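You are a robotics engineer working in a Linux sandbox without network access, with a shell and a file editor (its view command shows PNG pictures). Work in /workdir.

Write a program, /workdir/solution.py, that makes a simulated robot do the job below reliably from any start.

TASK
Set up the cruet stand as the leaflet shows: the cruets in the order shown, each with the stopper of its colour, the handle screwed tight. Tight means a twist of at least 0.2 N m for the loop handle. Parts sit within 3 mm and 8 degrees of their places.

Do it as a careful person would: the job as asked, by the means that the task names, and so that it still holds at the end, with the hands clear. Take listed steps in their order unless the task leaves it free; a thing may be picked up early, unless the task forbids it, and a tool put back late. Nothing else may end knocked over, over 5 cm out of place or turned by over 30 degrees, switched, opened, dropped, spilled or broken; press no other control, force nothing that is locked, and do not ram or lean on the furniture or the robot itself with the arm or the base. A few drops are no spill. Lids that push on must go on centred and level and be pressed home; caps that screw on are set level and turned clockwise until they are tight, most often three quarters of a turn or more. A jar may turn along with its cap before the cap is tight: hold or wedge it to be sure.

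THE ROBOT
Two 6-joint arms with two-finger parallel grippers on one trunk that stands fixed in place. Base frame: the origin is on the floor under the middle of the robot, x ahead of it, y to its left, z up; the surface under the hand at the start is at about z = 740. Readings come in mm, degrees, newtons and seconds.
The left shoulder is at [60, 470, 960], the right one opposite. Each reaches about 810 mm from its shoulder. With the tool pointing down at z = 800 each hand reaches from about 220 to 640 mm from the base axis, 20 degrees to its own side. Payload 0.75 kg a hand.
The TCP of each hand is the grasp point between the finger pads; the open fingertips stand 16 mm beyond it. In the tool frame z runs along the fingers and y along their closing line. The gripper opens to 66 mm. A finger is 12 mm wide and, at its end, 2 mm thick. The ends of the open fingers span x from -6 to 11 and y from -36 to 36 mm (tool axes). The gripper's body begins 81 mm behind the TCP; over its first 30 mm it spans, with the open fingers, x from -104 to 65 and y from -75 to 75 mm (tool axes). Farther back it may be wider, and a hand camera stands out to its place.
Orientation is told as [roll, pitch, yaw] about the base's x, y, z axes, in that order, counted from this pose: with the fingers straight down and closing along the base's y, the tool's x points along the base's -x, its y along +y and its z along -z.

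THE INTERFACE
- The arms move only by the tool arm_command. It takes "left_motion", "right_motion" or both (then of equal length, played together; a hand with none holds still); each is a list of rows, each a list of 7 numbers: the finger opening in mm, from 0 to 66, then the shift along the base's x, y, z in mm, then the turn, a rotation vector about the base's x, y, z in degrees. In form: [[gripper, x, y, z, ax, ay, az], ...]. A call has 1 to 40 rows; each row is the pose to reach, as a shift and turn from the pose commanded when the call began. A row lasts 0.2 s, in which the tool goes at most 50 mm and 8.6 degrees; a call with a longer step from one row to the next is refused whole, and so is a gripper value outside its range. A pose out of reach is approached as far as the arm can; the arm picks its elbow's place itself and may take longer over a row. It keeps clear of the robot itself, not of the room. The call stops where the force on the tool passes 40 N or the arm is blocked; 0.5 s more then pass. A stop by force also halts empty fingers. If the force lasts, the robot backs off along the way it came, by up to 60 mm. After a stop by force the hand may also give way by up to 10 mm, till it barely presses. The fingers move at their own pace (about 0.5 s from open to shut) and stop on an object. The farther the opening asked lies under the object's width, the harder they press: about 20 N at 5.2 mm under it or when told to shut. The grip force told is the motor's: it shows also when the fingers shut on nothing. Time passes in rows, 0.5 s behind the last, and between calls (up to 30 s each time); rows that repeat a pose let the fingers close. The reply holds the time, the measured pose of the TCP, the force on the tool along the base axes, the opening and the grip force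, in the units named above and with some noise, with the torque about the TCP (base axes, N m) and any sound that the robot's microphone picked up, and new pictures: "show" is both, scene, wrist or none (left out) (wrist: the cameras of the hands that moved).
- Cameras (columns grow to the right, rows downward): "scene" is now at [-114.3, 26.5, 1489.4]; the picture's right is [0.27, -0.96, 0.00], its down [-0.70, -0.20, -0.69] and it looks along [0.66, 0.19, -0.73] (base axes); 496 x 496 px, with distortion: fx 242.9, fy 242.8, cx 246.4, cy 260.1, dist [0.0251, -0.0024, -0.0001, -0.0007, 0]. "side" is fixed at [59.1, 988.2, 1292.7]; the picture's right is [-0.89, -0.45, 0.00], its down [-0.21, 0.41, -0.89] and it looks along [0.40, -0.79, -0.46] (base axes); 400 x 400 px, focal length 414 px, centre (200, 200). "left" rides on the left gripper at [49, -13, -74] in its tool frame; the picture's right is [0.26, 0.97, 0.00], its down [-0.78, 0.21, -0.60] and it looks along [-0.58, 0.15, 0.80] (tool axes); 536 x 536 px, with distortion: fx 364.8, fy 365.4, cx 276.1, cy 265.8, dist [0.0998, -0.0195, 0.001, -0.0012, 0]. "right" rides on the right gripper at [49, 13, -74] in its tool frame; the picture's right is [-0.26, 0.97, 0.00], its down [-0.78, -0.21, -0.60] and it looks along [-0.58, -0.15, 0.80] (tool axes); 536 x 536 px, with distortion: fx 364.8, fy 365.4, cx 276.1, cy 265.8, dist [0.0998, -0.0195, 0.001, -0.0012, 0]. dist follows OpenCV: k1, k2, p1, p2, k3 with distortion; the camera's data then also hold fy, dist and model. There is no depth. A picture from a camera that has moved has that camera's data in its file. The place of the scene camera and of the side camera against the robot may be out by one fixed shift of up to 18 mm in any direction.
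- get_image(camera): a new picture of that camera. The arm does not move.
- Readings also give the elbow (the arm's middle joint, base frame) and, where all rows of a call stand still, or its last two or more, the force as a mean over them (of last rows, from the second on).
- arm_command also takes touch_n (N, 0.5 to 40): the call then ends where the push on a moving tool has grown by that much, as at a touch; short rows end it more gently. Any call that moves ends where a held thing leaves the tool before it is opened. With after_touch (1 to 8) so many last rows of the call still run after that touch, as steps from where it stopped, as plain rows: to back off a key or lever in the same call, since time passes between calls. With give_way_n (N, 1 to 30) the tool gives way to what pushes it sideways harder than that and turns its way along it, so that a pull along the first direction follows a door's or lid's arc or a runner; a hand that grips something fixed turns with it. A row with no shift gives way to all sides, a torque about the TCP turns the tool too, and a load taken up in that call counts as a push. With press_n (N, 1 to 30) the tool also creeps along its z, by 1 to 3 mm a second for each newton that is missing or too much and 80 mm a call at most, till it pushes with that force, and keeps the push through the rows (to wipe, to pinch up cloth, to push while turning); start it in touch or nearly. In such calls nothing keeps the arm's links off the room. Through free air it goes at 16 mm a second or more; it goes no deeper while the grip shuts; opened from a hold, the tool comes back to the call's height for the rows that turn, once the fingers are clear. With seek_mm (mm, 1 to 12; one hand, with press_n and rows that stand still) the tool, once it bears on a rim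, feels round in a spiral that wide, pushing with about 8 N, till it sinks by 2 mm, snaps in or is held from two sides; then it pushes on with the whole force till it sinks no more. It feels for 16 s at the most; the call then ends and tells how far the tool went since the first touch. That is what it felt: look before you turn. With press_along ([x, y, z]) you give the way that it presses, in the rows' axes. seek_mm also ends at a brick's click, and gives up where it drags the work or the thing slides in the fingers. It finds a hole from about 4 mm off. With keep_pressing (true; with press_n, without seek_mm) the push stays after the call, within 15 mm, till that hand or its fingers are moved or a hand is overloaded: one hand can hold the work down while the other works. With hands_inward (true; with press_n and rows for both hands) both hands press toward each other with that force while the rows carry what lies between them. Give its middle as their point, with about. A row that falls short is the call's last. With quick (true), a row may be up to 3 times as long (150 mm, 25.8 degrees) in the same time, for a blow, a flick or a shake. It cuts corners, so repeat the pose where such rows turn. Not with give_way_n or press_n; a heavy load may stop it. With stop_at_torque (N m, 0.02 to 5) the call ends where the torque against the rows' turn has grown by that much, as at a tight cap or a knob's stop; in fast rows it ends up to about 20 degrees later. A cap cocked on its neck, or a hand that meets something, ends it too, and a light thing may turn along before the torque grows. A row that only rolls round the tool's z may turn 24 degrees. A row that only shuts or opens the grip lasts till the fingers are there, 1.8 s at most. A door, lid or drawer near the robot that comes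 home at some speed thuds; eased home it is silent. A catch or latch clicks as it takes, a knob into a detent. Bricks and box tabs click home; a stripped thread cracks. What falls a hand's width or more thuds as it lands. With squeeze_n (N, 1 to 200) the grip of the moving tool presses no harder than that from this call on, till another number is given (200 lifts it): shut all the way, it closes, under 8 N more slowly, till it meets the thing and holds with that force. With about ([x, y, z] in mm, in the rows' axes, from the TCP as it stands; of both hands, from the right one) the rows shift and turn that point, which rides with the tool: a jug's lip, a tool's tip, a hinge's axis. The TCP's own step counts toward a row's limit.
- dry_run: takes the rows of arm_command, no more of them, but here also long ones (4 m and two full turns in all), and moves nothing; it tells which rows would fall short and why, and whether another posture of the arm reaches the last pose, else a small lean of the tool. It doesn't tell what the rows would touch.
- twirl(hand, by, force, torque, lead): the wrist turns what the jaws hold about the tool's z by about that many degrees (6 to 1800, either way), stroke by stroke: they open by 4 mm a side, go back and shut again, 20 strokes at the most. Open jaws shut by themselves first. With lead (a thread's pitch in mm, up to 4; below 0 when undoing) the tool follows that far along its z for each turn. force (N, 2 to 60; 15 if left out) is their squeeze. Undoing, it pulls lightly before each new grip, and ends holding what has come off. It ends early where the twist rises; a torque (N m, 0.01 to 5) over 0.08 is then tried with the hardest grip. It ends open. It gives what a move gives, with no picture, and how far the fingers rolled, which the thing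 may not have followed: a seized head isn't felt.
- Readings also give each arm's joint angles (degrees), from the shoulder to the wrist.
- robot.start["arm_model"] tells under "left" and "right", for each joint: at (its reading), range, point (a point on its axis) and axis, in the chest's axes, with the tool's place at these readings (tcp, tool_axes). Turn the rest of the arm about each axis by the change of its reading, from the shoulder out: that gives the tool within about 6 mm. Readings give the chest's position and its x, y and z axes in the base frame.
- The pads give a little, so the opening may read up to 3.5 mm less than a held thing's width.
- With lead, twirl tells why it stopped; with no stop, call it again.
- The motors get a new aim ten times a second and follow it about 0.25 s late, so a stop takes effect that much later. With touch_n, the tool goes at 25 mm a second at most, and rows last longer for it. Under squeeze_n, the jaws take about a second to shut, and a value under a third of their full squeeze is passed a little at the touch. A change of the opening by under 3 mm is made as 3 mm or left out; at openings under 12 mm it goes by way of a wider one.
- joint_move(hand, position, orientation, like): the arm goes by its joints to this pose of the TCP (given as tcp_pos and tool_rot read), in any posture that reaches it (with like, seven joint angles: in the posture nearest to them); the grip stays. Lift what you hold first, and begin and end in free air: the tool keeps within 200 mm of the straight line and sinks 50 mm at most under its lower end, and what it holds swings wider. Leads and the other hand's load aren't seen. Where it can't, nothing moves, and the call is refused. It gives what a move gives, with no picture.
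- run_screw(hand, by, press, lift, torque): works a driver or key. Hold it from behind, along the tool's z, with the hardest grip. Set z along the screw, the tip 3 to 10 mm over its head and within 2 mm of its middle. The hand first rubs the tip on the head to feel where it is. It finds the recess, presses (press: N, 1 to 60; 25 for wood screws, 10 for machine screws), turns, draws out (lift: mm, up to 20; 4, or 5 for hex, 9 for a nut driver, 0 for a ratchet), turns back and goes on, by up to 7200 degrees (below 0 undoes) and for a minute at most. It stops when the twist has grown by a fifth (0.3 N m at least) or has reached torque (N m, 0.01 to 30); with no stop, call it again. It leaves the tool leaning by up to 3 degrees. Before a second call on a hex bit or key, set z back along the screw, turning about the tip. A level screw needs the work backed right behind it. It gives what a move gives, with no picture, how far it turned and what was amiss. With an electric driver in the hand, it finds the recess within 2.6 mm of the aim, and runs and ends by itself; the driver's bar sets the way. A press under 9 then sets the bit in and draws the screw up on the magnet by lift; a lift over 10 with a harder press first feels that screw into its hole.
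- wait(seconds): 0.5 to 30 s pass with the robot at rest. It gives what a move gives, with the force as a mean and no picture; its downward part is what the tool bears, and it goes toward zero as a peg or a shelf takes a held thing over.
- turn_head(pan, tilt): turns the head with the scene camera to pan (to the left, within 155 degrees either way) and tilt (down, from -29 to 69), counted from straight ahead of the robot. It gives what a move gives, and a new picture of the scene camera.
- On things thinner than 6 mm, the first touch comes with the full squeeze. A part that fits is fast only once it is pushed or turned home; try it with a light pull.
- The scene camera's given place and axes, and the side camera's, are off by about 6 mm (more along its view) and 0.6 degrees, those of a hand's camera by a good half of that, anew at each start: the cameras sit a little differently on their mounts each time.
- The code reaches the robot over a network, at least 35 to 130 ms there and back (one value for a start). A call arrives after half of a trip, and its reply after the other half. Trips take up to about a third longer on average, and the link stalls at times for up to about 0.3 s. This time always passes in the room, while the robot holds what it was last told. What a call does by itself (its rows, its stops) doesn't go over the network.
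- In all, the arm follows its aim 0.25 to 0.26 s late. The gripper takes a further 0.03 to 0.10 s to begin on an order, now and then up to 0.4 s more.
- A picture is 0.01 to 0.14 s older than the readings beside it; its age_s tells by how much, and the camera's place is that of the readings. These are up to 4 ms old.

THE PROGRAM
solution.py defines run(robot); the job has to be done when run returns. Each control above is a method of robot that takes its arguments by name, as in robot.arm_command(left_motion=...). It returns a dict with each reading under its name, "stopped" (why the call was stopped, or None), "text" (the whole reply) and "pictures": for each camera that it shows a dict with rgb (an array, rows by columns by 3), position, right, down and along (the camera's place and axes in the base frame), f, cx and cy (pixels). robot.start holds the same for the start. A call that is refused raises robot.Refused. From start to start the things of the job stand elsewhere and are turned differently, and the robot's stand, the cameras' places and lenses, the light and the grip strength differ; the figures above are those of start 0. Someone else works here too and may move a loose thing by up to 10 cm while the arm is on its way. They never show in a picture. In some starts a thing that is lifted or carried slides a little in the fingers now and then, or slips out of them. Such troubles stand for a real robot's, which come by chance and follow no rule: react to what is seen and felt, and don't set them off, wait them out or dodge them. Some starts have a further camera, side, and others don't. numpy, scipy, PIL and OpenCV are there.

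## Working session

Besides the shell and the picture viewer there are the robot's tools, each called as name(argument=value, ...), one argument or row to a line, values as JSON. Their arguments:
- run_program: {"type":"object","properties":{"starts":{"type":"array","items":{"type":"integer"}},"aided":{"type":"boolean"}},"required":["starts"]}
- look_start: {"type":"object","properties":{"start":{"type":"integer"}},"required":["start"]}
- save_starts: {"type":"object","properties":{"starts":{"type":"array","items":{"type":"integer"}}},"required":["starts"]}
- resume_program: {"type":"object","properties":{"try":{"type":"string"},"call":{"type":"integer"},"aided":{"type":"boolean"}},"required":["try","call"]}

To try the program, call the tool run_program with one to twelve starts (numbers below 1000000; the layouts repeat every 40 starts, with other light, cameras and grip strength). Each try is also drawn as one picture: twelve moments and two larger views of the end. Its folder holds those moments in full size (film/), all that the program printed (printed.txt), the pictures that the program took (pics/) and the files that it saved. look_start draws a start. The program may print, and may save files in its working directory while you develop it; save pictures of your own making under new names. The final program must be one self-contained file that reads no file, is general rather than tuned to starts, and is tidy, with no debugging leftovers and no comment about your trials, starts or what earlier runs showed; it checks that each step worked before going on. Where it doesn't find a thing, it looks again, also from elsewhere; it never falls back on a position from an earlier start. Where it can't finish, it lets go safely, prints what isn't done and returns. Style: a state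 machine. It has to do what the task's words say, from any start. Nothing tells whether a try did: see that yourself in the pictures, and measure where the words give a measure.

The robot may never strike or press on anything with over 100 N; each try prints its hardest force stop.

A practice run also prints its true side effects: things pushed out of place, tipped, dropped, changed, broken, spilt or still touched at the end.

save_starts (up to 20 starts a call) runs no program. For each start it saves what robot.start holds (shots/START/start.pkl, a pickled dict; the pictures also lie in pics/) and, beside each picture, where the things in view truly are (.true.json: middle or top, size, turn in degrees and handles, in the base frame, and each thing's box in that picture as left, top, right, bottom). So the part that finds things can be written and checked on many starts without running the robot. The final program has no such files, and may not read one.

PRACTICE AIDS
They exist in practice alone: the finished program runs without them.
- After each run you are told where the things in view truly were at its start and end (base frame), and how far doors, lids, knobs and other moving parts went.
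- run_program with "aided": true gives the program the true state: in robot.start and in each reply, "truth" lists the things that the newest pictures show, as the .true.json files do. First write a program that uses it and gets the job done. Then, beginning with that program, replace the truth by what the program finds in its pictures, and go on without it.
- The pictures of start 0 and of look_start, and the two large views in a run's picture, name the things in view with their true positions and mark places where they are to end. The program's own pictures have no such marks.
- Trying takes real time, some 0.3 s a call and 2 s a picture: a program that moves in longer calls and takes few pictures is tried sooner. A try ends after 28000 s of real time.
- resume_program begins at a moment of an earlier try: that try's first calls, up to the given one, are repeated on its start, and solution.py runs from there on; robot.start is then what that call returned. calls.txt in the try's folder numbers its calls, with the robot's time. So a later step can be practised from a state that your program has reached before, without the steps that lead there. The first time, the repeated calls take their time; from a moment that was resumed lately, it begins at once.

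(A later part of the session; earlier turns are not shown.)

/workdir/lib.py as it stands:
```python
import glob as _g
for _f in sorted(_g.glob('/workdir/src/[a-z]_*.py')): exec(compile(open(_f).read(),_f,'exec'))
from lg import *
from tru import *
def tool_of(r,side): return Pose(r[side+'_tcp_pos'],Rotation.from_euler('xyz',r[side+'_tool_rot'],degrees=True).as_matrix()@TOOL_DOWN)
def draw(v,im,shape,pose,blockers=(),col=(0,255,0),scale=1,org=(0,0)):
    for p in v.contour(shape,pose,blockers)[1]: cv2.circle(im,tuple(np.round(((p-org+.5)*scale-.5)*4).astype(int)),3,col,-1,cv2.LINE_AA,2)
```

run_program(
  starts=[223,224,225,226,227,228,229,230,231,232,233,234],
)

```text
start 223: the program ran to its end; ended at 928 s after 521 calls; force stops 0; side effects: none; picture: runs/039_start223/film.png
truly, at the start (base frame, mm): cruet stand middle [355.0, 76.0, 778.0], turned -88.0 degrees; ring frame middle [486.0, 343.0, 751.0], turned 29.0 degrees; pink cruet middle [513.0, -260.0, 785.0], turned 21.0 degrees; pink stopper middle [419.0, -68.0, 759.0], turned -135.0 degrees; green cruet middle [476.0, 191.0, 785.0], turned -139.0 degrees; green stopper middle [472.0, -168.0, 759.0], turned -83.0 degrees; yellow cruet middle [486.0, -76.0, 785.0], turned -27.0 degrees; yellow stopper middle [547.0, 159.0, 759.0], turned -20.0 degrees; blue cruet middle [518.0, 94.0, 785.0], turned 26.0 degrees; blue stopper middle [274.0, -144.0, 759.0], turned -167.0 degrees; loop handle middle [310.0, 224.0, 749.0], turned -52.0 degrees; drilled stopper block middle [345.0, -125.0, 752.0], turned -90.0 degrees; candelabra leaflet middle [726.0, -99.0, 873.0], turned 90.0 degrees; large tree tier middle [450.0, -440.0, 770.0], turned -79.0 degrees
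truly, at the end (base frame, mm): cruet stand middle [354.0, 76.0, 778.0], turned -90.0 degrees; ring frame middle [354.0, 76.0, 793.0], turned 1.0 degrees; pink cruet middle [320.0, 108.0, 801.0], turned 139.0 degrees; pink stopper middle [320.0, 108.0, 851.0], turned 178.0 degrees; green cruet middle [321.0, 43.0, 801.0], turned -172.0 degrees; green stopper middle [321.0, 44.0, 851.0], turned -11.0 degrees; yellow cruet middle [387.0, 43.0, 801.0], turned 63.0 degrees; yellow stopper middle [387.0, 43.0, 851.0], turned -66.0 degrees; blue cruet middle [386.0, 109.0, 801.0], turned -30.0 degrees; blue stopper middle [386.0, 109.0, 851.0], turned -104.0 degrees; loop handle middle [354.0, 76.0, 855.0], turned 158.0 degrees; large tree tier middle [450.0, -440.0, 770.0], turned -79.0 degrees; medium tree tier middle [360.0, -600.0, 769.0], turned -79.0 degrees; pointed tree top middle [510.0, -600.0, 771.0], turned -79.0 degrees; tree leaflet middle [724.0, -531.0, 873.0], turned -90.0 degrees; drilled stopper block middle [345.0, -125.0, 752.0], turned -90.0 degrees
The cruet stand is set up.

start 224: the program ran to its end; ended at 977 s after 545 calls; force stops 0; side effects: none; picture: runs/039_start224/film.png
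truly, at the start (base frame, mm): cruet stand middle [358.0, 136.0, 778.0], turned -178.0 degrees; ring frame middle [506.0, 293.0, 751.0], turned 8.0 degrees; pink cruet middle [471.0, -34.0, 785.0], turned 92.0 degrees; pink stopper middle [410.0, 19.0, 759.0], turned 72.0 degrees; green cruet middle [565.0, -66.0, 785.0], turned 4.0 degrees; green stopper middle [477.0, -170.0, 759.0], turned 69.0 degrees; yellow cruet middle [456.0, -254.0, 785.0], turned 99.0 degrees; yellow stopper middle [578.0, 133.0, 759.0], turned -128.0 degrees; blue cruet middle [549.0, -164.0, 785.0], turned -55.0 degrees; blue stopper middle [549.0, -278.0, 759.0], turned -9.0 degrees; loop handle middle [339.0, 273.0, 749.0], turned -79.0 degrees; drilled stopper block middle [345.0, -125.0, 752.0], turned -90.0 degrees; large tree tier middle [450.0, -440.0, 770.0], turned -79.0 degrees; candelabra leaflet middle [726.0, -99.0, 873.0], turned 90.0 degrees
truly, at the end (base frame, mm): cruet stand middle [451.0, 116.0, 778.0], turned -178.0 degrees; ring frame middle [451.0, 116.0, 793.0], turned 2.0 degrees; pink cruet middle [418.0, 148.0, 801.0], turned 172.0 degrees; pink stopper middle [418.0, 148.0, 851.0], turned -17.0 degrees; green cruet middle [419.0, 82.0, 801.0], turned 40.0 degrees; green stopper middle [419.0, 82.0, 851.0], turned 162.0 degrees; yellow cruet middle [486.0, 84.0, 801.0], turned -157.0 degrees; yellow stopper middle [486.0, 84.0, 851.0], turned -40.0 degrees; blue cruet middle [484.0, 150.0, 801.0], turned 7.0 degrees; blue stopper middle [484.0, 150.0, 851.0], turned 21.0 degrees; loop handle middle [451.0, 116.0, 855.0], turned -168.0 degrees; large tree tier middle [450.0, -440.0, 770.0], turned -79.0 degrees; medium tree tier middle [360.0, -600.0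, 769.0], turned -79.0 degrees; pointed tree top middle [510.0, -600.0, 771.0], turned -79.0 degrees; tree leaflet middle [724.0, -531.0, 873.0], turned -90.0 degrees; drilled stopper block middle [345.0, -125.0, 752.0], turned -90.0 degrees
The cruet stand is set up.

start 225: the program ran to its end; ended at 1040 s after 610 calls; force stops 0; side effects: none; picture: runs/039_start225/film.png
truly, at the start (base frame, mm): cruet stand middle [484.0, 71.0, 778.0], turned -83.0 degrees; ring frame middle [531.0, 234.0, 751.0], turned -7.0 degrees; pink cruet middle [465.0, -329.0, 785.0], turned 68.0 degrees; pink stopper middle [456.0, -238.0, 759.0], turned 47.0 degrees; green cruet middle [512.0, -89.0, 785.0], turned -115.0 degrees; green stopper middle [559.0, -362.0, 759.0], turned -11.0 degrees; yellow cruet middle [323.0, -143.0, 785.0], turned -83.0 degrees; yellow stopper middle [401.0, -359.0, 759.0], turned -36.0 degrees; blue cruet middle [358.0, -37.0, 785.0], turned -167.0 degrees; blue stopper middle [560.0, -248.0, 759.0], turned -139.0 degrees; loop handle middle [331.0, 250.0, 748.0], turned -104.0 degrees; drilled stopper block middle [395.0, -175.0, 752.0], turned -90.0 degrees; large tree tier middle [500.0, -490.0, 770.0], turned -79.0 degrees
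truly, at the end (base frame, mm): cruet stand middle [419.0, 99.0, 778.0], turned -82.0 degrees; ring frame middle [419.0, 99.0, 793.0], turned 11.0 degrees; pink cruet middle [380.0, 125.0, 801.0], turned 69.0 degrees; pink stopper middle [380.0, 125.0, 851.0], turned -13.0 degrees; green cruet middle [393.0, 61.0, 801.0], turned -83.0 degrees; green stopper middle [392.0, 61.0, 851.0], turned 79.0 degrees; yellow cruet middle [458.0, 73.0, 801.0], turned -99.0 degrees; yellow stopper middle [457.0, 74.0, 851.0], turned 89.0 degrees; blue cruet middle [446.0, 138.0, 801.0], turned -110.0 degrees; blue stopper middle [446.0, 138.0, 851.0], turned 133.0 degrees; loop handle middle [419.0, 99.0, 855.0], turned -176.0 degrees; large tree tier middle [500.0, -490.0, 770.0], turned -79.0 degrees; medium tree tier middle [410.0, -650.0, 769.0], turned -79.0 degrees; pointed tree top middle [560.0, -650.0, 771.0], turned -79.0 degrees; drilled stopper block middle [395.0, -175.0, 752.0], turned -90.0 degrees
The cruet stand is set up.

start 226: the program ran to its end; ended at 726 s after 416 calls; force stops 0; side effects: none; picture: runs/039_start226/film.png
truly, at the start (base frame, mm): cruet stand middle [501.0, 60.0, 778.0], turned -109.0 degrees; ring frame middle [498.0, 271.0, 751.0], turned -68.0 degrees; pink cruet middle [627.0, -107.0, 785.0], turned 51.0 degrees; pink stopper middle [612.0, -372.0, 759.0], turned -111.0 degrees; green cruet middle [543.0, -115.0, 785.0], turned -80.0 degrees; green stopper middle [417.0, -100.0, 759.0], turned -7.0 degrees; yellow cruet middle [559.0, -253.0, 785.0], turned 93.0 degrees; yellow stopper middle [371.0, -401.0, 759.0], turned 149.0 degrees; blue cruet middle [494.0, -195.0, 785.0], turned -98.0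 degrees; blue stopper middle [561.0, -378.0, 759.0], turned 100.0 degrees; loop handle middle [323.0, -68.0, 746.0], turned 55.0 degrees; drilled stopper block middle [395.0, -225.0, 752.0], turned -90.0 degrees
truly, at the end (base frame, mm): cruet stand middle [420.0, 142.0, 778.0], turned -115.0 degrees; ring frame middle [420.0, 142.0, 793.0], turned -25.0 degrees; pink cruet middle [627.0, -107.0, 785.0], turned 51.0 degrees; pink stopper middle [612.0, -372.0, 759.0], turned -111.0 degrees; green cruet middle [370.0, 1.0, 785.0], turned -64.0 degrees; green stopper middle [417.0, -100.0, 759.0], turned -7.0 degrees; yellow cruet middle [559.0, -253.0, 785.0], turned 93.0 degrees; yellow stopper middle [371.0, -401.0, 759.0], turned 149.0 degrees; blue cruet middle [494.0, -195.0, 785.0], turned -98.0 degrees; blue stopper middle [561.0, -378.0, 759.0], turned 100.0 degrees; loop handle middle [323.0, -68.0, 746.0], turned 55.0 degrees; large tree tier middle [500.0, -540.0, 770.0], turned -79.0 degrees; drilled stopper block middle [395.0, -225.0, 752.0], turned -90.0 degrees; medium tree tier middle [410.0, -700.0, 769.0], turned -79.0 degrees; pointed tree top middle [560.0, -700.0, 771.0], turned -79.0 degrees
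No way to go on was found; looking again.
Setback: the stand is not where it was
Not done: the blue cruet is not in its place; the yellow cruet is not in its place; the green cruet is not in its place; the pink cruet is not in its place; the blue stopper is not in its place; the yellow stopper is not in its place; the green stopper is not in its place; the pink stopper is not in its place; the handle is not in its place; the handle is not tight

start 227: the program ran to its end; ended at 1186 s after 648 calls; force stops 0; side effects: none; picture: runs/039_start227/film.png
truly, at the start (base frame, mm): cruet stand middle [522.0, 6.0, 778.0], turned 92.0 degrees; ring frame middle [500.0, 304.0, 751.0], turned 138.0 degrees; pink cruet middle [386.0, -66.0, 785.0], turned 24.0 degrees; pink stopper middle [356.0, 113.0, 759.0], turned 67.0 degrees; green cruet middle [376.0, 11.0, 785.0], turned 96.0 degrees; green stopper middle [452.0, -414.0, 759.0], turned 16.0 degrees; yellow cruet middle [557.0, -141.0, 785.0], turned 68.0 degrees; yellow stopper middle [283.0, -208.0, 759.0], turned -151.0 degrees; blue cruet middle [492.0, -333.0, 785.0], turned -28.0 degrees; blue stopper middle [344.0, -374.0, 759.0], turned -8.0 degrees; loop handle middle [452.0, 153.0, 749.0], turned 27.0 degrees; drilled stopper block middle [345.0, -225.0, 752.0], turned -90.0 degrees
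truly, at the end (base frame, mm): cruet stand middle [486.0, 141.0, 778.0], turned 95.0 degrees; ring frame middle [486.0, 141.0, 793.0], turned 94.0 degrees; pink cruet middle [451.0, 172.0, 801.0], turned -8.0 degrees; pink stopper middle [451.0, 172.0, 851.0], turned -9.0 degrees; green cruet middle [454.0, 105.0, 801.0], turned 112.0 degrees; green stopper middle [454.0, 105.0, 851.0], turned 150.0 degrees; yellow cruet middle [521.0, 110.0, 801.0], turned -167.0 degrees; yellow stopper middle [521.0, 109.0, 851.0], turned -1.0 degrees; blue cruet middle [517.0, 176.0, 801.0], turned 1.0 degrees; blue stopper middle [517.0, 177.0, 851.0], turned 51.0 degrees; loop handle middle [486.0, 141.0, 855.0], turned -165.0 degrees; large tree tier middle [450.0, -540.0, 770.0], turned -79.0 degrees; drilled stopper block middle [345.0, -225.0, 752.0], turned -90.0 degrees; medium tree tier middle [360.0, -700.0, 769.0], turned -79.0 degrees; pointed tree top middle [510.0, -700.0, 771.0], turned -79.0 degrees; cruet leaflet middle [724.0, 229.0, 873.0], turned -90.0 degrees
The cruet stand is set up.

start 228: the program ran to its end; ended at 1031 s after 564 calls; force stops 0; side effects: none; picture: runs/039_start228/film.png
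truly, at the start (base frame, mm): cruet stand middle [493.0, 135.0, 778.0], turned -94.0 degrees; ring frame middle [355.0, 345.0, 751.0], turned -74.0 degrees; pink cruet middle [276.0, -225.0, 785.0], turned 158.0 degrees; pink stopper middle [444.0, -131.0, 759.0], turned 140.0 degrees; green cruet middle [346.0, 97.0, 785.0], turned 56.0 degrees; green stopper middle [434.0, -294.0, 759.0], turned -32.0 degrees; yellow cruet middle [532.0, -28.0, 785.0], turned -105.0 degrees; yellow stopper middle [376.0, -304.0, 759.0], turned 89.0 degrees; blue cruet middle [513.0, -206.0, 785.0], turned -110.0 degrees; blue stopper middle [376.0, 22.0, 759.0], turned -172.0 degrees; loop handle middle [305.0, 194.0, 749.0], turned -59.0 degrees; drilled stopper block middle [345.0, -125.0, 752.0], turned -90.0 degrees; large tree tier middle [450.0, -440.0, 770.0], turned -79.0 degrees
truly, at the end (base frame, mm): cruet stand middle [493.0, 137.0, 778.0], turned -94.0 degrees; ring frame middle [493.0, 137.0, 793.0], turned 176.0 degrees; pink cruet middle [463.0, 173.0, 801.0], turned 159.0 degrees; pink stopper middle [462.0, 173.0, 851.0], turned -145.0 degrees; green cruet middle [458.0, 107.0, 801.0], turned 69.0 degrees; green stopper middle [457.0, 107.0, 851.0], turned 103.0 degrees; yellow cruet middle [523.0, 102.0, 801.0], turned -137.0 degrees; yellow stopper middle [523.0, 102.0, 851.0], turned 60.0 degrees; blue cruet middle [528.0, 168.0, 801.0], turned -139.0 degrees; blue stopper middle [528.0, 167.0, 851.0], turned -110.0 degrees; loop handle middle [493.0, 137.0, 855.0], turned -4.0 degrees; large tree tier middle [450.0, -440.0, 770.0], turned -79.0 degrees; medium tree tier middle [360.0, -600.0, 769.0], turned -79.0 degrees; pointed tree top middle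 [510.0, -600.0, 771.0], turned -79.0 degrees; tree leaflet middle [723.0, -531.0, 873.0], turned -90.0 degrees; cruet leaflet middle [724.0, 329.0, 873.0], turned -90.0 degrees
The cruet stand is set up.

start 229: the program ran to its end; ended at 1009 s after 575 calls; force stops 0; side effects: none; picture: runs/039_start229/film.png
truly, at the start (base frame, mm): cruet stand middle [483.0, 226.0, 778.0], turned 32.0 degrees; ring frame middle [435.0, 435.0, 751.0], turned -85.0 degrees; pink cruet middle [322.0, 175.0, 785.0], turned 61.0 degrees; pink stopper middle [347.0, 111.0, 759.0], turned 145.0 degrees; green cruet middle [524.0, 40.0, 785.0], turned -179.0 degrees; green stopper middle [293.0, 87.0, 759.0], turned 139.0 degrees; yellow cruet middle [408.0, 82.0, 785.0], turned 171.0 degrees; yellow stopper middle [306.0, -201.0, 759.0], turned -143.0 degrees; blue cruet middle [508.0, -21.0, 785.0], turned -9.0 degrees; blue stopper middle [463.0, -197.0, 759.0], turned -126.0 degrees; loop handle middle [304.0, 231.0, 749.0], turned -114.0 degrees; drilled stopper block middle [345.0, -25.0, 752.0], turned -90.0 degrees; cruet leaflet middle [724.0, 429.0, 873.0], turned -90.0 degrees
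truly, at the end (base frame, mm): cruet stand middle [483.0, 226.0, 778.0], turned 31.0 degrees; ring frame middle [483.0, 226.0, 793.0], turned -149.0 degrees; pink cruet middle [437.0, 237.0, 801.0], turned 135.0 degrees; pink stopper middle [437.0, 237.0, 851.0], turned 175.0 degrees; green cruet middle [471.0, 180.0, 801.0], turned 166.0 degrees; green stopper middle [471.0, 180.0, 851.0], turned 107.0 degrees; yellow cruet middle [528.0, 215.0, 801.0], turned -175.0 degrees; yellow stopper middle [528.0, 215.0, 851.0], turned -16.0 degrees; blue cruet middle [493.0, 271.0, 801.0], turned -47.0 degrees; blue stopper middle [493.0, 271.0, 851.0], turned -143.0 degrees; loop handle middle [483.0, 226.0, 855.0], turned -162.0 degrees; medium tree tier middle [360.0, -500.0, 769.0], turned -79.0 degrees; large tree tier middle [450.0, -340.0, 770.0], turned -79.0 degrees; pointed tree top middle [510.0, -500.0, 771.0], turned -79.0 degrees; tree leaflet middle [724.0, -431.0, 873.0], turned -90.0 degrees; cruet leaflet middle [724.0, 429.0, 873.0], turned -90.0 degrees
The cruet stand is set up.

start 230: the program ran to its end; ended at 875 s after 502 calls; force stops 0; side effects: none; picture: runs/039_start230/film.png
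truly, at the start (base frame, mm): cruet stand middle [450.0, 115.0, 778.0], turned -90.0 degrees; ring frame middle [512.0, 288.0, 751.0], turned 174.0 degrees; pink cruet middle [506.0, -11.0, 785.0], turned -92.0 degrees; pink stopper middle [277.0, -92.0, 759.0], turned 33.0 degrees; green cruet middle [419.0, -213.0, 785.0], turned -138.0 degrees; green stopper middle [532.0, -229.0, 759.0], turned 29.0 degrees; yellow cruet middle [441.0, -137.0, 785.0], turned -20.0 degrees; yellow stopper middle [588.0, 138.0, 759.0], turned -54.0 degrees; blue cruet middle [296.0, 44.0, 785.0], turned 68.0 degrees; blue stopper middle [339.0, 157.0, 759.0], turned -3.0 degrees; loop handle middle [355.0, 273.0, 749.0], turned 20.0 degrees; drilled stopper block middle [345.0, -125.0, 752.0], turned -90.0 degrees; cruet leaflet middle [724.0, 329.0, 873.0], turned -90.0 degrees; large tree tier middle [450.0, -440.0, 770.0], turned -79.0 degrees
truly, at the end (base frame, mm): cruet stand middle [449.0, 115.0, 778.0], turned -91.0 degrees; ring frame middle [449.0, 115.0, 793.0], turned 178.0 degrees; pink cruet middle [416.0, 149.0, 801.0], turned -32.0 degrees; pink stopper middle [416.0, 149.0, 851.0], turned 31.0 degrees; green cruet middle [414.0, 83.0, 801.0], turned -53.0 degrees; green stopper middle [415.0, 83.0, 851.0], turned 88.0 degrees; yellow cruet middle [480.0, 81.0, 801.0], turned 53.0 degrees; yellow stopper middle [481.0, 81.0, 851.0], turned -55.0 degrees; blue cruet middle [482.0, 147.0, 801.0], turned 81.0 degrees; blue stopper middle [482.0, 147.0, 851.0], turned -95.0 degrees; loop handle middle [449.0, 115.0, 855.0], turned 169.0 degrees; large tree tier middle [450.0, -440.0, 770.0], turned -79.0 degrees; medium tree tier middle [360.0, -600.0, 769.0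], turned -79.0 degrees; pointed tree top middle [510.0, -600.0, 771.0], turned -79.0 degrees; cruet leaflet middle [724.0, 329.0, 873.0], turned -90.0 degrees; tree leaflet middle [724.0, -531.0, 873.0], turned -90.0 degrees
The cruet stand is set up.

start 231: the program ran to its end; ended at 1021 s after 605 calls; force stops 0; side effects: none; picture: runs/039_start231/film.png
truly, at the start (base frame, mm): cruet stand middle [538.0, 191.0, 778.0], turned -101.0 degrees; ring frame middle [544.0, 427.0, 751.0], turned -37.0 degrees; pink cruet middle [415.0, -232.0, 785.0], turned -102.0 degrees; pink stopper middle [365.0, -245.0, 759.0], turned 176.0 degrees; green cruet middle [506.0, 13.0, 785.0], turned -21.0 degrees; green stopper middle [452.0, 25.0, 759.0], turned 176.0 degrees; yellow cruet middle [569.0, -58.0, 785.0], turned 112.0 degrees; yellow stopper middle [373.0, 60.0, 759.0], turned -170.0 degrees; blue cruet middle [498.0, -54.0, 785.0], turned -41.0 degrees; blue stopper middle [641.0, -107.0, 759.0], turned 165.0 degrees; loop handle middle [377.0, 172.0, 749.0], turned -157.0 degrees; drilled stopper block middle [395.0, -75.0, 752.0], turned -90.0 degrees; large tree tier middle [500.0, -390.0, 770.0], turned -79.0 degrees
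truly, at the end (base frame, mm): cruet stand middle [493.0, 155.0, 778.0], turned -102.0 degrees; ring frame middle [492.0, 155.0, 793.0], turned -101.0 degrees; pink cruet middle [466.0, 194.0, 801.0], turned -68.0 degrees; pink stopper middle [466.0, 194.0, 851.0], turned -17.0 degrees; green cruet middle [453.0, 129.0, 801.0], turned 34.0 degrees; green stopper middle [453.0, 129.0, 851.0], turned 130.0 degrees; yellow cruet middle [518.0, 116.0, 801.0], turned 52.0 degrees; yellow stopper middle [518.0, 116.0, 851.0], turned -170.0 degrees; blue cruet middle [532.0, 181.0, 801.0], turned -110.0 degrees; blue stopper middle [531.0, 181.0, 851.0], turned -135.0 degrees; loop handle middle [493.0, 155.0, 855.0], turned -167.0 degrees; medium tree tier middle [410.0, -550.0, 769.0], turned -79.0 degrees; large tree tier middle [500.0, -390.0, 770.0], turned -79.0 degrees; pointed tree top middle [560.0, -550.0, 771.0], turned -79.0 degrees; cruet leaflet middle [764.0, 382.0, 873.0], turned -88.0 degrees; tree leaflet middle [774.0, -481.0, 873.0], turned -90.0 degrees
The cruet stand is set up.

start 232: the program ran to its end; ended at 1053 s after 595 calls; force stops 0; side effects: none; picture: runs/039_start232/film.png
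truly, at the start (base frame, mm): cruet stand middle [493.0, 93.0, 778.0], turned 2.0 degrees; ring frame middle [583.0, 292.0, 751.0], turned -161.0 degrees; pink cruet middle [493.0, -118.0, 785.0], turned 97.0 degrees; pink stopper middle [361.0, -20.0, 751.0], turned 149.0 degrees; green cruet middle [459.0, -32.0, 785.0], turned -48.0 degrees; green stopper middle [545.0, -93.0, 759.0], turned 101.0 degrees; yellow cruet middle [391.0, -306.0, 785.0], turned 117.0 degrees; yellow stopper middle [615.0, -34.0, 759.0], turned -147.0 degrees; blue cruet middle [590.0, -217.0, 785.0], turned 5.0 degrees; blue stopper middle [447.0, 235.0, 759.0], turned 107.0 degrees; loop handle middle [416.0, 301.0, 749.0], turned -93.0 degrees; drilled stopper block middle [360.0, -143.0, 752.0], turned -95.0 degrees; large tree tier middle [500.0, -490.0, 770.0], turned -79.0 degrees; cruet leaflet middle [774.0, 279.0, 873.0], turned -90.0 degrees
truly, at the end (base frame, mm): cruet stand middle [441.0, 117.0, 778.0], turned 3.0 degrees; ring frame middle [441.0, 117.0, 793.0], turned 91.0 degrees; pink cruet middle [408.0, 150.0, 801.0], turned -172.0 degrees; pink stopper middle [407.0, 150.0, 851.0], turned 164.0 degrees; green cruet middle [409.0, 83.0, 801.0], turned -12.0 degrees; green stopper middle [409.0, 83.0, 851.0], turned 86.0 degrees; yellow cruet middle [474.0, 85.0, 801.0], turned 95.0 degrees; yellow stopper middle [474.0, 85.0, 851.0], turned -133.0 degrees; blue cruet middle [474.0, 151.0, 801.0], turned 46.0 degrees; blue stopper middle [474.0, 151.0, 851.0], turned -178.0 degrees; loop handle middle [441.0, 117.0, 855.0], turned 171.0 degrees; large tree tier middle [500.0, -490.0, 770.0], turned -79.0 degrees; medium tree tier middle [410.0, -650.0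, 769.0], turned -79.0 degrees; pointed tree top middle [560.0, -650.0, 771.0], turned -79.0 degrees; drilled stopper block middle [360.0, -143.0, 752.0], turned -95.0 degrees
The cruet stand is set up.

start 233: the program ran to its end; ended at 968 s after 564 calls; force stops 0; side effects: none; picture: runs/039_start233/film.png
truly, at the start (base frame, mm): cruet stand middle [531.0, 37.0, 778.0], turned -88.0 degrees; ring frame middle [563.0, 244.0, 751.0], turned 61.0 degrees; pink cruet middle [616.0, -310.0, 785.0], turned -92.0 degrees; pink stopper middle [615.0, -203.0, 759.0], turned -98.0 degrees; green cruet middle [502.0, -103.0, 785.0], turned 86.0 degrees; green stopper middle [356.0, 63.0, 759.0], turned 138.0 degrees; yellow cruet middle [565.0, -139.0, 785.0], turned 38.0 degrees; yellow stopper middle [522.0, -224.0, 759.0], turned 46.0 degrees; blue cruet middle [331.0, -85.0, 785.0], turned -131.0 degrees; blue stopper middle [407.0, -19.0, 759.0], turned -41.0 degrees; loop handle middle [415.0, 246.0, 749.0], turned -44.0 degrees; medium tree tier middle [410.0, -650.0, 769.0], turned -79.0 degrees; drilled stopper block middle [395.0, -175.0, 752.0], turned -90.0 degrees; pointed tree top middle [560.0, -650.0, 771.0], turned -79.0 degrees; large tree tier middle [500.0, -490.0, 770.0], turned -79.0 degrees
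truly, at the end (base frame, mm): cruet stand middle [462.0, 114.0, 778.0], turned -90.0 degrees; ring frame middle [462.0, 114.0, 793.0], turned -1.0 degrees; pink cruet middle [430.0, 148.0, 801.0], turned 24.0 degrees; pink stopper middle [430.0, 147.0, 851.0], turned -8.0 degrees; green cruet middle [427.0, 81.0, 801.0], turned 144.0 degrees; green stopper middle [427.0, 81.0, 851.0], turned 91.0 degrees; yellow cruet middle [493.0, 80.0, 801.0], turned 128.0 degrees; yellow stopper middle [493.0, 80.0, 851.0], turned 31.0 degrees; blue cruet middle [495.0, 146.0, 801.0], turned -147.0 degrees; blue stopper middle [495.0, 145.0, 851.0], turned -26.0 degrees; loop handle middle [462.0, 114.0, 855.0], turned -174.0 degrees; large tree tier middle [500.0, -490.0, 770.0], turned -79.0 degrees; medium tree tier middle [410.0, -650.0, 769.0], turned -79.0 degrees; drilled stopper block middle [395.0, -175.0, 752.0], turned -90.0 degrees; pointed tree top middle [560.0, -650.0, 771.0], turned -79.0 degrees
Setback: the pink cruet did not go home
The cruet stand is set up.

start 234: the program ran to its end; ended at 886 s after 488 calls; force stops 0; side effects: none; picture: runs/039_start234/film.png
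truly, at the start (base frame, mm): cruet stand middle [492.0, 257.0, 778.0], turned -88.0 degrees; ring frame middle [437.0, 485.0, 751.0], turned 151.0 degrees; pink cruet middle [616.0, 208.0, 785.0], turned 153.0 degrees; pink stopper middle [337.0, 64.0, 759.0], turned -112.0 degrees; green cruet middle [601.0, -138.0, 785.0], turned -143.0 degrees; green stopper middle [552.0, 146.0, 759.0], turned 97.0 degrees; yellow cruet middle [476.0, 58.0, 785.0], turned 46.0 degrees; yellow stopper middle [383.0, -125.0, 759.0], turned 119.0 degrees; blue cruet middle [336.0, -45.0, 785.0], turned 0.0 degrees; blue stopper middle [484.0, 139.0, 759.0], turned -17.0 degrees; loop handle middle [330.0, 211.0, 746.0], turned 117.0 degrees; drilled stopper block middle [395.0, 25.0, 752.0], turned -90.0 degrees; large tree tier middle [500.0, -290.0, 770.0], turned -79.0 degrees
truly, at the end (base frame, mm): cruet stand middle [492.0, 257.0, 778.0], turned -88.0 degrees; ring frame middle [492.0, 257.0, 793.0], turned 94.0 degrees; pink cruet middle [456.0, 288.0, 801.0], turned -129.0 degrees; pink stopper middle [456.0, 288.0, 851.0], turned -97.0 degrees; green cruet middle [462.0, 221.0, 801.0], turned 139.0 degrees; green stopper middle [462.0, 221.0, 851.0], turned -21.0 degrees; yellow cruet middle [527.0, 226.0, 801.0], turned 32.0 degrees; yellow stopper middle [527.0, 226.0, 851.0], turned 121.0 degrees; blue cruet middle [522.0, 293.0, 801.0], turned -23.0 degrees; blue stopper middle [522.0, 293.0, 851.0], turned -92.0 degrees; loop handle middle [492.0, 257.0, 855.0], turned -173.0 degrees; medium tree tier middle [410.0, -450.0, 769.0], turned -79.0 degrees; pointed tree top middle [560.0, -450.0, 771.0], turned -79.0 degrees; large tree tier middle [500.0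, -290.0, 770.0], turned -79.0 degrees; cruet leaflet middle [774.0, 479.0, 873.0], turned -90.0 degrees; tree leaflet middle [774.0, -381.0, 873.0], turned -90.0 degrees
The cruet stand is set up.
```

```bash
cd /workdir && cat vw.py; cat dev.py; ls runs/039_start226/pics | grep png | tr '\n' ' '
```

```text
from lib import *
import sys,os
def LOG(run):
    G=pickle.load(open('/workdir/runs/%s/log.pkl'%run,'rb')); fs=sorted([f for f in glob.glob('/workdir/runs/%s/pics/*.png'%run) if not os.path.basename(f).startswith('000')],key=lambda f:int(os.path.basename(f).split('_')[0]))
    ns=[i for i,(n,k,r) in enumerate(G['calls'],1) if k.get('show')]; assert len(ns)==len(fs),(len(ns),len(fs))
    G['file']=dict(zip(ns,fs)); G['by']={d['n']:d for d in G['views']}; return G
def picture(G,d): return dict(d['pic'],rgb=cv2.imread(G['file'][d['n']])[...,::-1].copy())
def mkview(G,d): return View(picture(G,d),Pose(*d['cam']))
def overlay(G,d,size=536,marks=True):
    v=mkview(G,d); im=gam(v.rgb[...,::-1].copy(),.8); sc=size/536; im=cv2.resize(im,None,fx=sc,fy=sc,interpolation=cv2.INTER_CUBIC if sc>1 else cv2.INTER_AREA)
    items=[(SHAPES[k.split()[-1]],Pose(*p)) for k,p in d['poses'].items()]; F=(make_fingers(d['w'],.6),Pose(*d['tool']))
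    if marks:
        for s,p in items: draw(v,im,s,p,[F]+[o for o in items if o[1] is not p],scale=sc)
    return im
def rebuild(G,d,prev=None):
    """A Scene and Shot as at view d, with the poses of view prev (default d)."""
    arm=Arm.__new__(Arm); arm.side=d['side']; arm.chain=Chain(arm.side); arm.mount=Pose(*d['mount']); arm.reading=arm.anchor=d['q']; arm.width=d['w']; arm.local=np.zeros(6); arm.held=None
    arm.offset=arm.chain.inverse(Pose(*d['tool']),d['q'])-d['q']
    things={}
    for k,p in (prev or d)['poses'].items():
        w=k.split(); t=things[k]=Thing(w[-1],w[0] if len(w)>1 else None); t.pose=Pose(*p)
    sc=Scene([arm],list(things.values())); sc.table_colour[arm]=d['table']; sc.wall=G['maps'][3]; sc.clutter,sc.on_table,sc.leaflets=G['maps'][:3]
    sc.covariance[:6,:6]*=.02
    for t in things.values(): sc.rest(t,t.pose,1.5,2)
    shot=Shot(arm,picture(G,d))
    if d['held']: t=arm.held=things[d['held']]; t.grip=shot.tool.inverse()@Pose(*d['poses'][d['held']]); t.pose=None
    return sc,shot,things
if __name__=='__main__':
    G=LOG(sys.argv[1]); a,b=int(sys.argv[2]),int(sys.argv[3]); size=int(sys.argv[4]) if len(sys.argv)>4 else 450
    ds=[d for d in G['views'] if a<=d['n']<=b]
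    mont([overlay(G,d,size,len(sys.argv)<=5) for d in ds],'v/a.jpg',min(len(ds),max(1,1400//size)),None,['%d %s'%(d['n'],d['tag']) for d in ds])


import pickle, time, traceback
np.set_printoptions(suppress=True,precision=1,linewidth=200)
TN={'stand':'cruet stand','frame':'ring frame','handle':'loop handle','block':'drilled stopper block'}
def fmt(x):
    if isinstance(x,Thing): return x.name
    if isinstance(x,(float,np.floating)): return '%.2f'%x
    if isinstance(x,tuple): return '('+' '.join(map(fmt,x))+')'
    return str(x)[:70]
class Tap:
    def __init__(s,robot): s.robot=robot; s.start=robot.start; s.Refused=robot.Refused; s.n=0; s.pics=0; s.clock=0; s.calls=[]; s.truth={t['name']:t for t in robot.start.get('truth',[])}
    def __getattr__(s,n):
        def f(**k):
            r=getattr(s.robot,n)(**k); s.n+=1; s.pics+=len(r.get('pictures') or {}); s.clock=r['clock']
            s.truth.update({t['name']:t for t in r.get('truth',[])})
            s.calls.append((n,k,{a:b for a,b in r.items() if a not in('pictures',)}))
            return r
        return f
def run(robot):
    for side in('left','right'):
        if side not in robot.start.get('pictures',{}): robot.start['pictures']=dict(robot.start.get('pictures',{}),**robot.get_image(camera=side)['pictures'])
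    tap=Tap(robot); out=open('trace.txt','w'); views=[]; t0=time.time()
    def say(*a): print('%d/%d'%(tap.n,tap.pics),*map(fmt,a),file=out,flush=True)
    def tr(t):
        x=tap.truth.get(TN.get(t.kind,t.name)); return x and 'T%s y%s t%s z%s'%([int(v) for v in x['centre'][:2]],int(x['yaw']),x['tilt'],int(x['foot_top_z'][0]))
    class J(Job):
        def step(s,name,state):
            m=s.move; s.name=name
            if s.name=='approach': say('== MOVE',m.thing,m.arm.side,m.grasp.pitch,m.spin,'cost',m.cost,'from',m.thing.middle,'lying' if is_lying(m.thing.pose) else '','to',m.destination and m.destination.p,m.destination and is_lying(m.destination),tr(m.thing))
            elif s.name!='choose': say('--',s.name,tr(m.thing) if m else '')
            if name=='grip': say('   grip',m.thing,s.arm.pose.inverse()(m.tool().p))
            try: return state(s)
            except Setback as e: say('!! SETBACK',e); raise
            except Exception: say('!! CRASH'); print(traceback.format_exc(),file=out); s.crashes=getattr(s,'crashes',0)+1; s.setbacks+=10*(s.crashes>2); print('CRASH',traceback.format_exc()[-150:]); raise
            finally:
                if s.name in('insert','set_down','slide','tighten'): say('   after',tr(m.thing),m.thing.pose and m.thing.middle,m.thing.seated,'stand',tr(s.stand),s.stand.pose and (s.stand.pose.p,heading(s.stand.pose.R[:,0])))
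        def press_down(s,*a):
            t=s.arm.held; off=lambda:(s.arm.pose@t.grip).p-s.seat(t).p
            b=off() if s.name=='insert' else None
            Job.press_down(s,*a)
            if b is not None: say('   press',t,b,off())
        def turn_handle(s,*a,**k):
            r=Job.turn_handle(s,*a,**k); say('   turn',s.turned,bool(r),s.twist(),s.arm.width); return r
    for name in 'survey choose study_post approach withdraw grip slide carry set_down insert screw regrip tighten inspect recover finish'.split():
        setattr(J,name,lambda s,name=name:s.step(name,getattr(Job,name)))
    def wrap_(cls,name,after):
        f=getattr(cls,name)
        def g(*a,**k):
            before=[(x.pose,x.grip) for x in a if isinstance(x,Thing)]; r=f(*a,**k); after(r,before,*a); return r
        setattr(cls,name,g)
    wrap_(Scene,'find',lambda r,b,sc,t,shots:say('   find',t,r and (t.pose.p,is_lying(t.pose))))
    wrap_(Scene,'seek',lambda r,b,sc,shot,t:say('   sought' if t.pose else '   lost',t))
    wrap_(Scene,'follow',lambda r,b,sc,shot,t:r is False and norm(t.middle-shot.pose.p)<300 and say('   missed',t))
    wrap_(Scene,'follow_held',lambda r,b,sc,shot:r or say('   missed held',shot.arm.held))
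    wrap_(Scene,'check_stance',lambda r,b,sc,shot,t:b[0][0] is not t.pose and say('   stance',t,angle_between(t.pose.axis,UP),t.pose.p))
    wrap_(Arm,'feel_for_hole',lambda r,b,arm:say('   felt',arm.pose.p))
    global print
    import builtins
    def print(*a,**k):
        if 'file' in k or not str(a[0]).startswith('Setback'): builtins.print(*a,**k)
    job=J(tap); say('mounts',*[a.mount.p for a in job.arms])
    take=Arm.take_picture
    def take_picture(arm):
        shot=take(arm); shot.index=tap.n; shot.cam={k:v for k,v in arm.reply['pictures'][arm.side].items() if k!='rgb'}; return shot
    Arm.take_picture=take_picture
    obs=job.scene.observe
    def observe(shot):
        obs(shot); P=lambda p:(p.p,p.R); h=shot.arm.held
        views.append(dict(n=shot.index,tag=job.name,side=shot.arm.side,pic=shot.cam,q=shot.reading,mount=P(shot.arm.mount),table=job.scene.table_colour[shot.arm],cam=P(shot.pose),tool=P(shot.tool),w=shot.width,held=h and h.name,truth=dict(tap.truth),
            poses={t.name:P(t.pose or shot.tool@t.grip) for t in job.scene.things if t.pose or t is h}))
    job.scene.observe=observe
    try: job.run()
    except Exception: traceback.print_exc(); say(traceback.format_exc()[-300:])
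    finally:
        sc=job.scene; pickle.dump(dict(views=views,calls=tap.calls,maps=(sc.clutter,sc.on_table,sc.leaflets,sc.wall)),open('log.pkl','wb'))
        print('calls',tap.n,'pics',tap.pics,'clock',round(tap.clock),'real',round(time.time()-t0),'moves',job.moves,'surveys',job.surveys)
000_left.png 000_right.png 000_scene.png 000_side.png 006_left.png 008_left.png 011_left.png 013_left.png 016_left.png 018_right.png 021_right.png 023_right.png 026_right.png 028_right.png 031_left.png 033_left.png 039_left.png 046_left.png 052_left.png 065_left.png 069_left.png 071_left.png 074_left.png 076_left.png 079_left.png 081_right.png 084_right.png 086_right.png 088_right.png 091_right.png 094_left.png 096_left.png 100_left.png 104_left.png 109_left.png 117_left.png 121_left.png 123_left.png 128_left.png 141_left.png 147_left.png 150_left.png 153_left.png 156_left.png 158_left.png 162_left.png 164_left.png 166_left.png 168_left.png 170_left.png 174_right.png 176_right.png 178_right.png 181_right.png 183_right.png 187_left.png 189_left.png 192_left.png 201_left.png 205_left.png 207_left.png 219_left.png 225_left.png 229_right.png 231_right.png 235_right.png 238_right.png 242_right.png 247_right.png 250_right.png 257_right.png 262_left.png 264_left.png 266_left.png 268_left.png 270_left.png 272_right.png 275_right.png 277_right.png 279_right.png 281_right.png 284_left.png 286_left.png 289_left.png 291_left.png 293_left.png 295_left.png 297_left.png 300_right.png 302_right.png 304_right.png 306_right.png 308_right.png 311_left.png 313_left.png 315_left.png 317_left.png 319_left.png 322_right.png 324_right.png 327_right.png 329_right.png 331_right.png 334_left.png 336_left.png 338_left.png 341_left.png 343_left.png 345_right.png 347_right.png 349_right.png 351_right.png 353_right.png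 355_left.png 358_left.png 360_left.png 362_left.png 364_left.png 366_right.png 368_right.png 370_right.png 372_right.png 374_right.png 377_left.png 379_left.png 381_left.png 383_left.png 385_left.png 387_left.png 390_right.png 392_right.png 394_right.png 397_right.png 399_right.png 402_left.png 404_left.png 406_left.png 408_left.png 410_left.png 412_right.png 415_right.png 417_right.png 419_right.png 421_right.png 423_left.png 425_left.png 427_left.png 429_left.png 431_left.png 433_right.png 435_right.png 438_right.png 440_right.png 442_right.png 444_left.png 446_left.png 448_left.png 450_left.png 452_left.png 455_right.png 457_right.png 460_right.png 462_right.png 464_right.png 
```

```bash
cd /workdir && cat src/h_scene.py
```

```text
# ---------------------------------------------------------------- keeping track of the scene

LEAST_SCORE = {"stand": 0.62, "frame": 0.7, "handle": 0.55, "cruet": 1.0, "stopper": 0.85, "block": 0.7}


class Scene(World):
    """Finds the things in pictures and follows them from picture to picture."""

    def __init__(self, arms, things):
        super().__init__(arms, things)
        self.table_colour, self.order, self.wall = {}, None, 800.0
        self.parts = [thing for thing in things if thing.kind != "block"]
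        self.stand, self.load = next(thing for thing in things if thing.kind == "stand"), {}
        self.leaflets = self.clutter = self.on_table = None
        self.margin, self.lost, self.dice = 4.0, False, np.random.default_rng(0)

    def tints(self, shot):
        """The picture's colours against those of the table."""
        if shot.tints is None:
            shot.tints = log_colours(shot) - self.table_colour[shot.arm]
        return shot.tints

    def coloured(self, shot, thing, pose):
        """The shares of a thing's outline, and of a band around it, that are filled with its colour."""
        cover = shot.silhouette([(thing.shape, pose)])
        distance = cv2.distanceTransform(np.uint8(~cover), cv2.DIST_L2, 3) / np.sqrt(cover.sum() + 1)
        alike = [other for other in self.things if other.colour == thing.colour and other is not thing]
        fingers, *alike = self.blockers(shot, *(other for other in self.things if other not in alike))
        band = (distance > 0.2) & (distance < 0.6) & ~ndimage.binary_dilation(shot.silhouette(alike), iterations=4)
        if thing.kind == "cruet":
            cover &= ~shot.silhouette([fingers])
        mask = colour_mask(shot, self.tints(shot), thing.colour)
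        return [mask[region].sum() / max(region.sum(), 1) for region in (cover, band)]

    def follow(self, shot, thing):
        """Sights a thing where it is thought to be. True if it is there, False if not, None if it can't be told."""
        if shot.contour(thing.shape, thing.pose, self.blockers(shot, thing))[3] < 0.3:
            return None
        sighting = self.sight(shot, thing)
        inside, around = self.coloured(shot, thing, sighting.pose) if thing.colour else (0.33, 0)
        there = sighting.match > np.clip(0.3 * (1 - inside + 2 * around), 0.1, 0.33)
        if there and self.learn(shot, thing, sighting):
            return True
        return False if sighting.share > (0.7 if sighting.match > 0.12 else 0.5) else None

    def follow_held(self, shot):
        """Sees how the held thing sits in the fingers, for it may slide there. False if that can't be made out."""
        thing, tool = shot.arm.held, shot.tool
        expected, blockers = tool @ thing.grip, self.blockers(shot, thing)
        pads, (x, y, z) = tool([0, 0, 9]), tool.R.T
        ways = np.array([np.r_[2 * x, 0, 0, 0], np.r_[2 * z, 0, 0, 0], np.r_[0, 0, 0, 3 * expected.axis],
                         3 * np.r_[np.radians(np.cross(y, expected(thing.shape.middle) - pads)), y]])
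        doubt = ways.T @ ways + spread(0.5, 1.0)

        def worth(sighting):
            moved = sighting.pose @ expected.inverse()
            return sighting.match - 0.006 * norm(moved(pads) - pads) - 0.003 * abs(rotvec(moved.R) @ y)

        best = other = shot.fit(thing.shape, expected, doubt, blockers)
        if best.match < 0.52 and best.share > 0.3:
            for count, scatter in ((110, (2.2, 2.2, 1.2, 3.5)), (40, (1.2, 1.2, 1, 1.5)), (20, (0.7, 0.7, 0.7, 0.7))):
                changes = self.dice.normal(0, scatter, (count, 4)) @ ways
                guesses = [changed_pose(other.pose, change, thing.shape) for change in changes]
                other = max([other] + [shot.fit(thing.shape, guess, doubt, blockers) for guess in guesses], key=worth)
            best = other if worth(other) > worth(best) + 0.05 else best
        made_out = best.match > (0.2 if norm(pose_change(expected, best.pose, thing.shape)) < 6 else 0.28)
        if made_out:
            thing.grip = tool.inverse() @ best.pose
        return made_out or best.share < 0.3

    def likeliest(self, shot, thing, poses):
        """The one of these poses that the picture bears out best."""
        blockers = self.blockers(shot, thing)
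        return max(poses, key=lambda pose: shot.fit(thing.shape, pose, spread(1.5, 1.5), blockers,
                                                    shot.slide(thing.shape, pose, 4, blockers)).match)

    def candidates(self, shot, thing, load):
        """Places in a picture where a thing may be, each as (score, rough pose, sighting, picture)."""
        shape, blockers = SHAPES[thing.kind], self.blockers(shot, thing, *load)
        if thing.colour:
            mask = colour_mask(shot, self.tints(shot), thing.colour)
            rough = find_coloured(shot, thing.kind, mask, blockers, self.wall)
        else:
            rough = find_by_edges(shot, thing.kind, blockers, self.wall)
        if load:
            shape = Shape([Placed(each.shape, pose) for each, pose in load.items()], shape.middle[2])
            rough = [(score, pose.turned(rot_axis(2, yaw))) for score, pose in rough for yaw in range(-30, 31, 10)]
        for score, pose in rough:
            doubt = resting_doubt(thing.kind, pose, 10, 10) + spread([0, 0, 5], [1.5, 1.5, 0])
            sighting = shot.fit(shape, pose, doubt, blockers)
            letdowns = sum(norm(pose(thing.shape.middle) - place) < 25 for place in thing.false_places)
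            score = (score + sighting.match) * min(1, 0.5 + 0.6 * sighting.share)
            score += 0.15 * (bool(load) - letdowns) - 0.06 * bool(thing.colour and is_lying(pose))
            if thing.colour and score > LEAST_SCORE[thing.kind]:  # a patch of something larger is no find
                score -= self.coloured(shot, thing, sighting.pose)[1]
            yield score, pose, sighting, shot

    def rest(self, thing, pose, shift, turn):
        self.put(thing, pose, resting_doubt(thing.kind, pose, shift, turn))

    def find(self, thing, shots):
        """Looks for a thing all over these pictures; for the stand, together with what was on it."""
        load = self.load if thing is self.stand and len(self.load) > 1 else {}
        for shot in shots:
            shot.locate()
        found = [each for shot in shots for each in self.candidates(shot, thing, load)]
        score, pose, sighting, first = max(found, key=lambda each: each[0], default=(0, None, None, None))
        if score <= LEAST_SCORE[thing.kind]:
            return False
        thing.shape, thing.seated = thing.shape if load else SHAPES[thing.kind], False
        self.rest(thing, pose, 30, 20)
        self.enter(first)
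        self.learn(first, thing, sighting)
        base = thing.pose
        for each, place in load.items():
            self.rest(each, base @ place, 1, 1)
        self.loosen(list(load), 4, 4)
        for shot in shots:
            if shot is not first:
                self.enter(shot)
                self.follow(shot, thing)
        return True

    def check_stance(self, shot, thing):
        """From close by it is plain whether a loose thing stands, lies or leans on something, and which way."""
        kind, shape, blockers, rivals = thing.kind, thing.shape, self.blockers(shot, thing), []
        for pose, leaning in self.stances(shot, thing):
            loose = spread([0, 0, 5], [5, 5, 0]) * leaning
            doubt = resting_doubt(kind, pose, 6, 10) + spread([0, 0, 1.5], [1.5, 1.5, 0]) + loose
            sighting = shot.fit(shape, pose, doubt, blockers, shot.slide(shape, pose, 6, blockers))
            rivals.append((sighting.match - 0.04 * leaning, sighting, pose, loose))
        match, sighting, pose, loose = max(rivals, key=lambda rival: rival[0], default=(0, None, None, None))
        if match > max(self.sight(shot, thing).match + 0.08, 0.3) and sighting.share > 0.45 + 0.15 * bool(thing.colour):
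            self.put(thing, pose, resting_doubt(kind, pose, 30, 20) + loose)
            shot.verdicts[thing] = self.learn(shot, thing, sighting)

    def stances(self, shot, thing):
        """Other poses in which a thing would look much the same, and whether it leans on a neighbour in each."""
        def on_sight_line(pose):
            middle = pose(thing.shape.middle)
            return pose.shifted(shot.on_level(shot.project(thing.middle), middle[2])[0] - middle)

        if thing.colour:
            for yaw, lying in [(0, False)] + [(yaw, True) for yaw in range(0, 360, 20)]:
                yield on_sight_line(resting(thing.kind, thing.middle, yaw, lying)), False
        if thing.kind == "frame":
            for ring, neighbour in loop_of(RINGS):
                yield thing.pose @ Pose(neighbour - ring), False
        footprint = ndimage.binary_dilation(relief(thing.shape, thing.pose) > 0, iterations=2)
        others = [other for other in self.things if other.pose and other is not thing]
        if any(relief(other.shape, other.pose)[footprint].any() for other in others):
            points = np.concatenate(thing.shape.pieces)
            for bearing, lean in [(0, 0), *itertools.product(range(0, 360, 45), (10, 20))]:
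                pose = at_rest(thing.kind, thing.pose).turned(rot(lean * direction(bearing)))
                yield on_sight_line(pose.raised(TABLE + DISC_TOP * (lean == 0) - pose(points)[:, 2].min())), True

    def check_stand(self, shot):
        """Whether the picture shows the stand and all on it at its place. If it is plainly gone, it is sought."""
        stand = self.stand
        if not stand.pose or norm(stand.middle - shot.pose.p) > 300:
            return False
        base = Pose(stand.pose.p)
        load = {thing: base.inverse() @ thing.pose for thing in self.assembly()}
        whole = Shape([Placed(thing.shape, pose) for thing, pose in load.items()], stand.shape.middle[2])
        doubt, blockers = self.doubt(shot, stand) + spread([3, 3, 1], [0.5, 0.5, 3]), self.blockers(shot, *load)
        sighting = shot.fit(whole, base, doubt, blockers, shot.slide(whole, base, 10, blockers))
        if sighting.count > 150 and sighting.match < 0.2:
            self.load = load
            self.seek(shot, stand)
        return sighting.count > 100 and sighting.match > 0.3

    def seek(self, shot, thing):
        """Finds a thing that is gone from its place elsewhere in the picture, or gives it up as lost."""
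        if not self.find(thing, [shot]):
            thing.false_places.append(thing.middle)
            thing.pose, self.lost = None, True

    def observe(self, shot):
        """Brings all that the picture shows up to date."""
        self.enter(shot)
        shot.verdicts = {shot.arm.held: self.follow_held(shot)} if shot.arm.held else {}
        shot.shows_stand = self.check_stand(shot)
        near = [thing for thing in self.things if thing.pose and norm(thing.middle - shot.pose.p) < 380]
        near.sort(key=lambda thing: norm(thing.middle - shot.pose.p) - thing.shape.area ** 0.5)
        shot.verdicts.update({thing: self.follow(shot, thing) for thing in near})
        for thing in near:
            if shot.verdicts[thing] is not False or norm(thing.middle - shot.pose.p) > 300:
                continue
            group = self.assembly() if thing in self.assembly() else []
            self.loosen(group or [thing], 5, 5)
            shot.verdicts[thing] = self.follow(shot, thing)
            if shot.verdicts[thing] is False and not group:
                self.seek(shot, thing)

    def assembly(self):
        """The stand and all that sits on it."""
        return [thing for thing in [self.stand] + [thing for thing in self.parts if thing.seated] if thing.pose]

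    def post_yaw(self, shot, stand):
        """How the stand's square post is turned, within a quarter turn."""
        post, doubt, blockers = Shape([POST], 52), spread(0.4, [0.2, 0.2, 5]), self.blockers(shot)
        sightings = [shot.fit(post, Pose(stand.pose.p, rot_axis(2, yaw)), doubt, blockers, lengths=(3, 2))
                     for yaw in range(0, 90, 10)]
        return heading(max(sightings, key=lambda sighting: sighting.match).pose.R[:, 0])

    def give_post(self, stand, yaw):
        """From now on the stand's model has its square post, turned by yaw."""
        index = self.block[stand][5]
        self.covariance[index], self.covariance[:, index] = 0, 0
        self.covariance[index, index] = 3.0 ** 2
        stand.shape, stand.pose = make_stand(POST), stand.pose.turned(rot_axis(2, yaw - heading(stand.pose.R[:, 0])))

    def read_leaflet(self, shots):
        """Reads the cruets' colours clockwise from the far left, and the line where the leaflets stand, if it can."""
        orders, places = [], []
        for shot in shots:
            shot.locate()
            open_view = ~shot.silhouette(self.blockers(shot))
            dots = find_plan_view({colour: colour_mask(shot, self.tints(shot), colour) & open_view for colour in TINTS})
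            if dots:
                points = shot.on_level(list(dots.values()), TABLE + PLAN_VIEW_HEIGHT)
                first = np.argmax(points[:, 0] + points[:, 1])
                orders.append(tuple(dots)[first:] + tuple(dots)[:first])
                places.append(points.mean(0))
        if orders:
            x, y, _ = np.median(places, axis=0)
            self.order, self.wall = max(orders, key=orders.count), x - PLAN_VIEW_SETBACK
            depth = np.where(MAP[..., 1] > y - 70, 150, 36)  # this leaflet leans back; its neighbours may lean forward
            self.leaflets = LEAFLET_HEIGHT * np.clip((MAP[..., 0] - self.wall) / depth, 0, 1)
        return bool(orders)

    def map_table(self, shots):
        """Where the table is bare, and how high other things stand on it: all that no picture sees through."""
        levels = np.arange(3, 66, 6)
        voxels = np.stack([table_grid(CELL, height=level) for level in levels])
        through, against = np.zeros(voxels.shape[:3], bool), []
        for shot in shots:
            shot.locate()
            tints = cv2.GaussianBlur(self.tints(shot), (0, 0), 2)
            tinge = ndimage.grey_closing(np.hypot(tints[..., 0], tints[..., 1]) + (tints[..., 2] < -1.2), 9)
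            known = cv2.dilate(np.uint8(shot.silhouette(self.blockers(shot))), np.ones((11, 11), np.uint8))
            pixels = shot.project(voxels)
            x, y = np.moveaxis(np.clip(pixels, 0, shot.size - 1).astype(int), -1, 0)
            telling = shot.inside(pixels) & (known[y, x] == 0)
            through |= telling & (tinge[y, x] < 0.05)
            against.append(telling & (tinge[y, x] > 0.16))
        footprints = sum(relief(thing.shape, thing.pose) for thing in self.things if thing.pose) > 0
        top = (through[0] | footprints) & (MAP[..., 0] < self.wall)
        labels, _ = ndimage.label(ndimage.binary_opening(top, iterations=3))
        outline = cv2.convexHull(cv2.findNonZero(np.uint8(labels == np.bincount(labels[labels > 0]).argmax())))
        self.on_table = cv2.fillConvexPoly(np.zeros(labels.shape, np.uint8), outline, 1) > 0
        inland = ndimage.binary_erosion(self.on_table, iterations=2)
        for shot, tinged in zip(shots, against):  # the floor beyond the table's edge is no obstacle
            eye = shot.pose.p
            behind = eye + (voxels - eye) * (eye[2] - TABLE) / (eye[2] - voxels[..., 2:])
            tinged &= inland[cells(behind)] | (behind[..., 0] > self.wall - 20)
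        solid = np.any(against, axis=0) & ~through & inland
        self.clutter = ndimage.grey_opening(np.cumprod(solid, axis=0).sum(0) * 6.0, 3)
```

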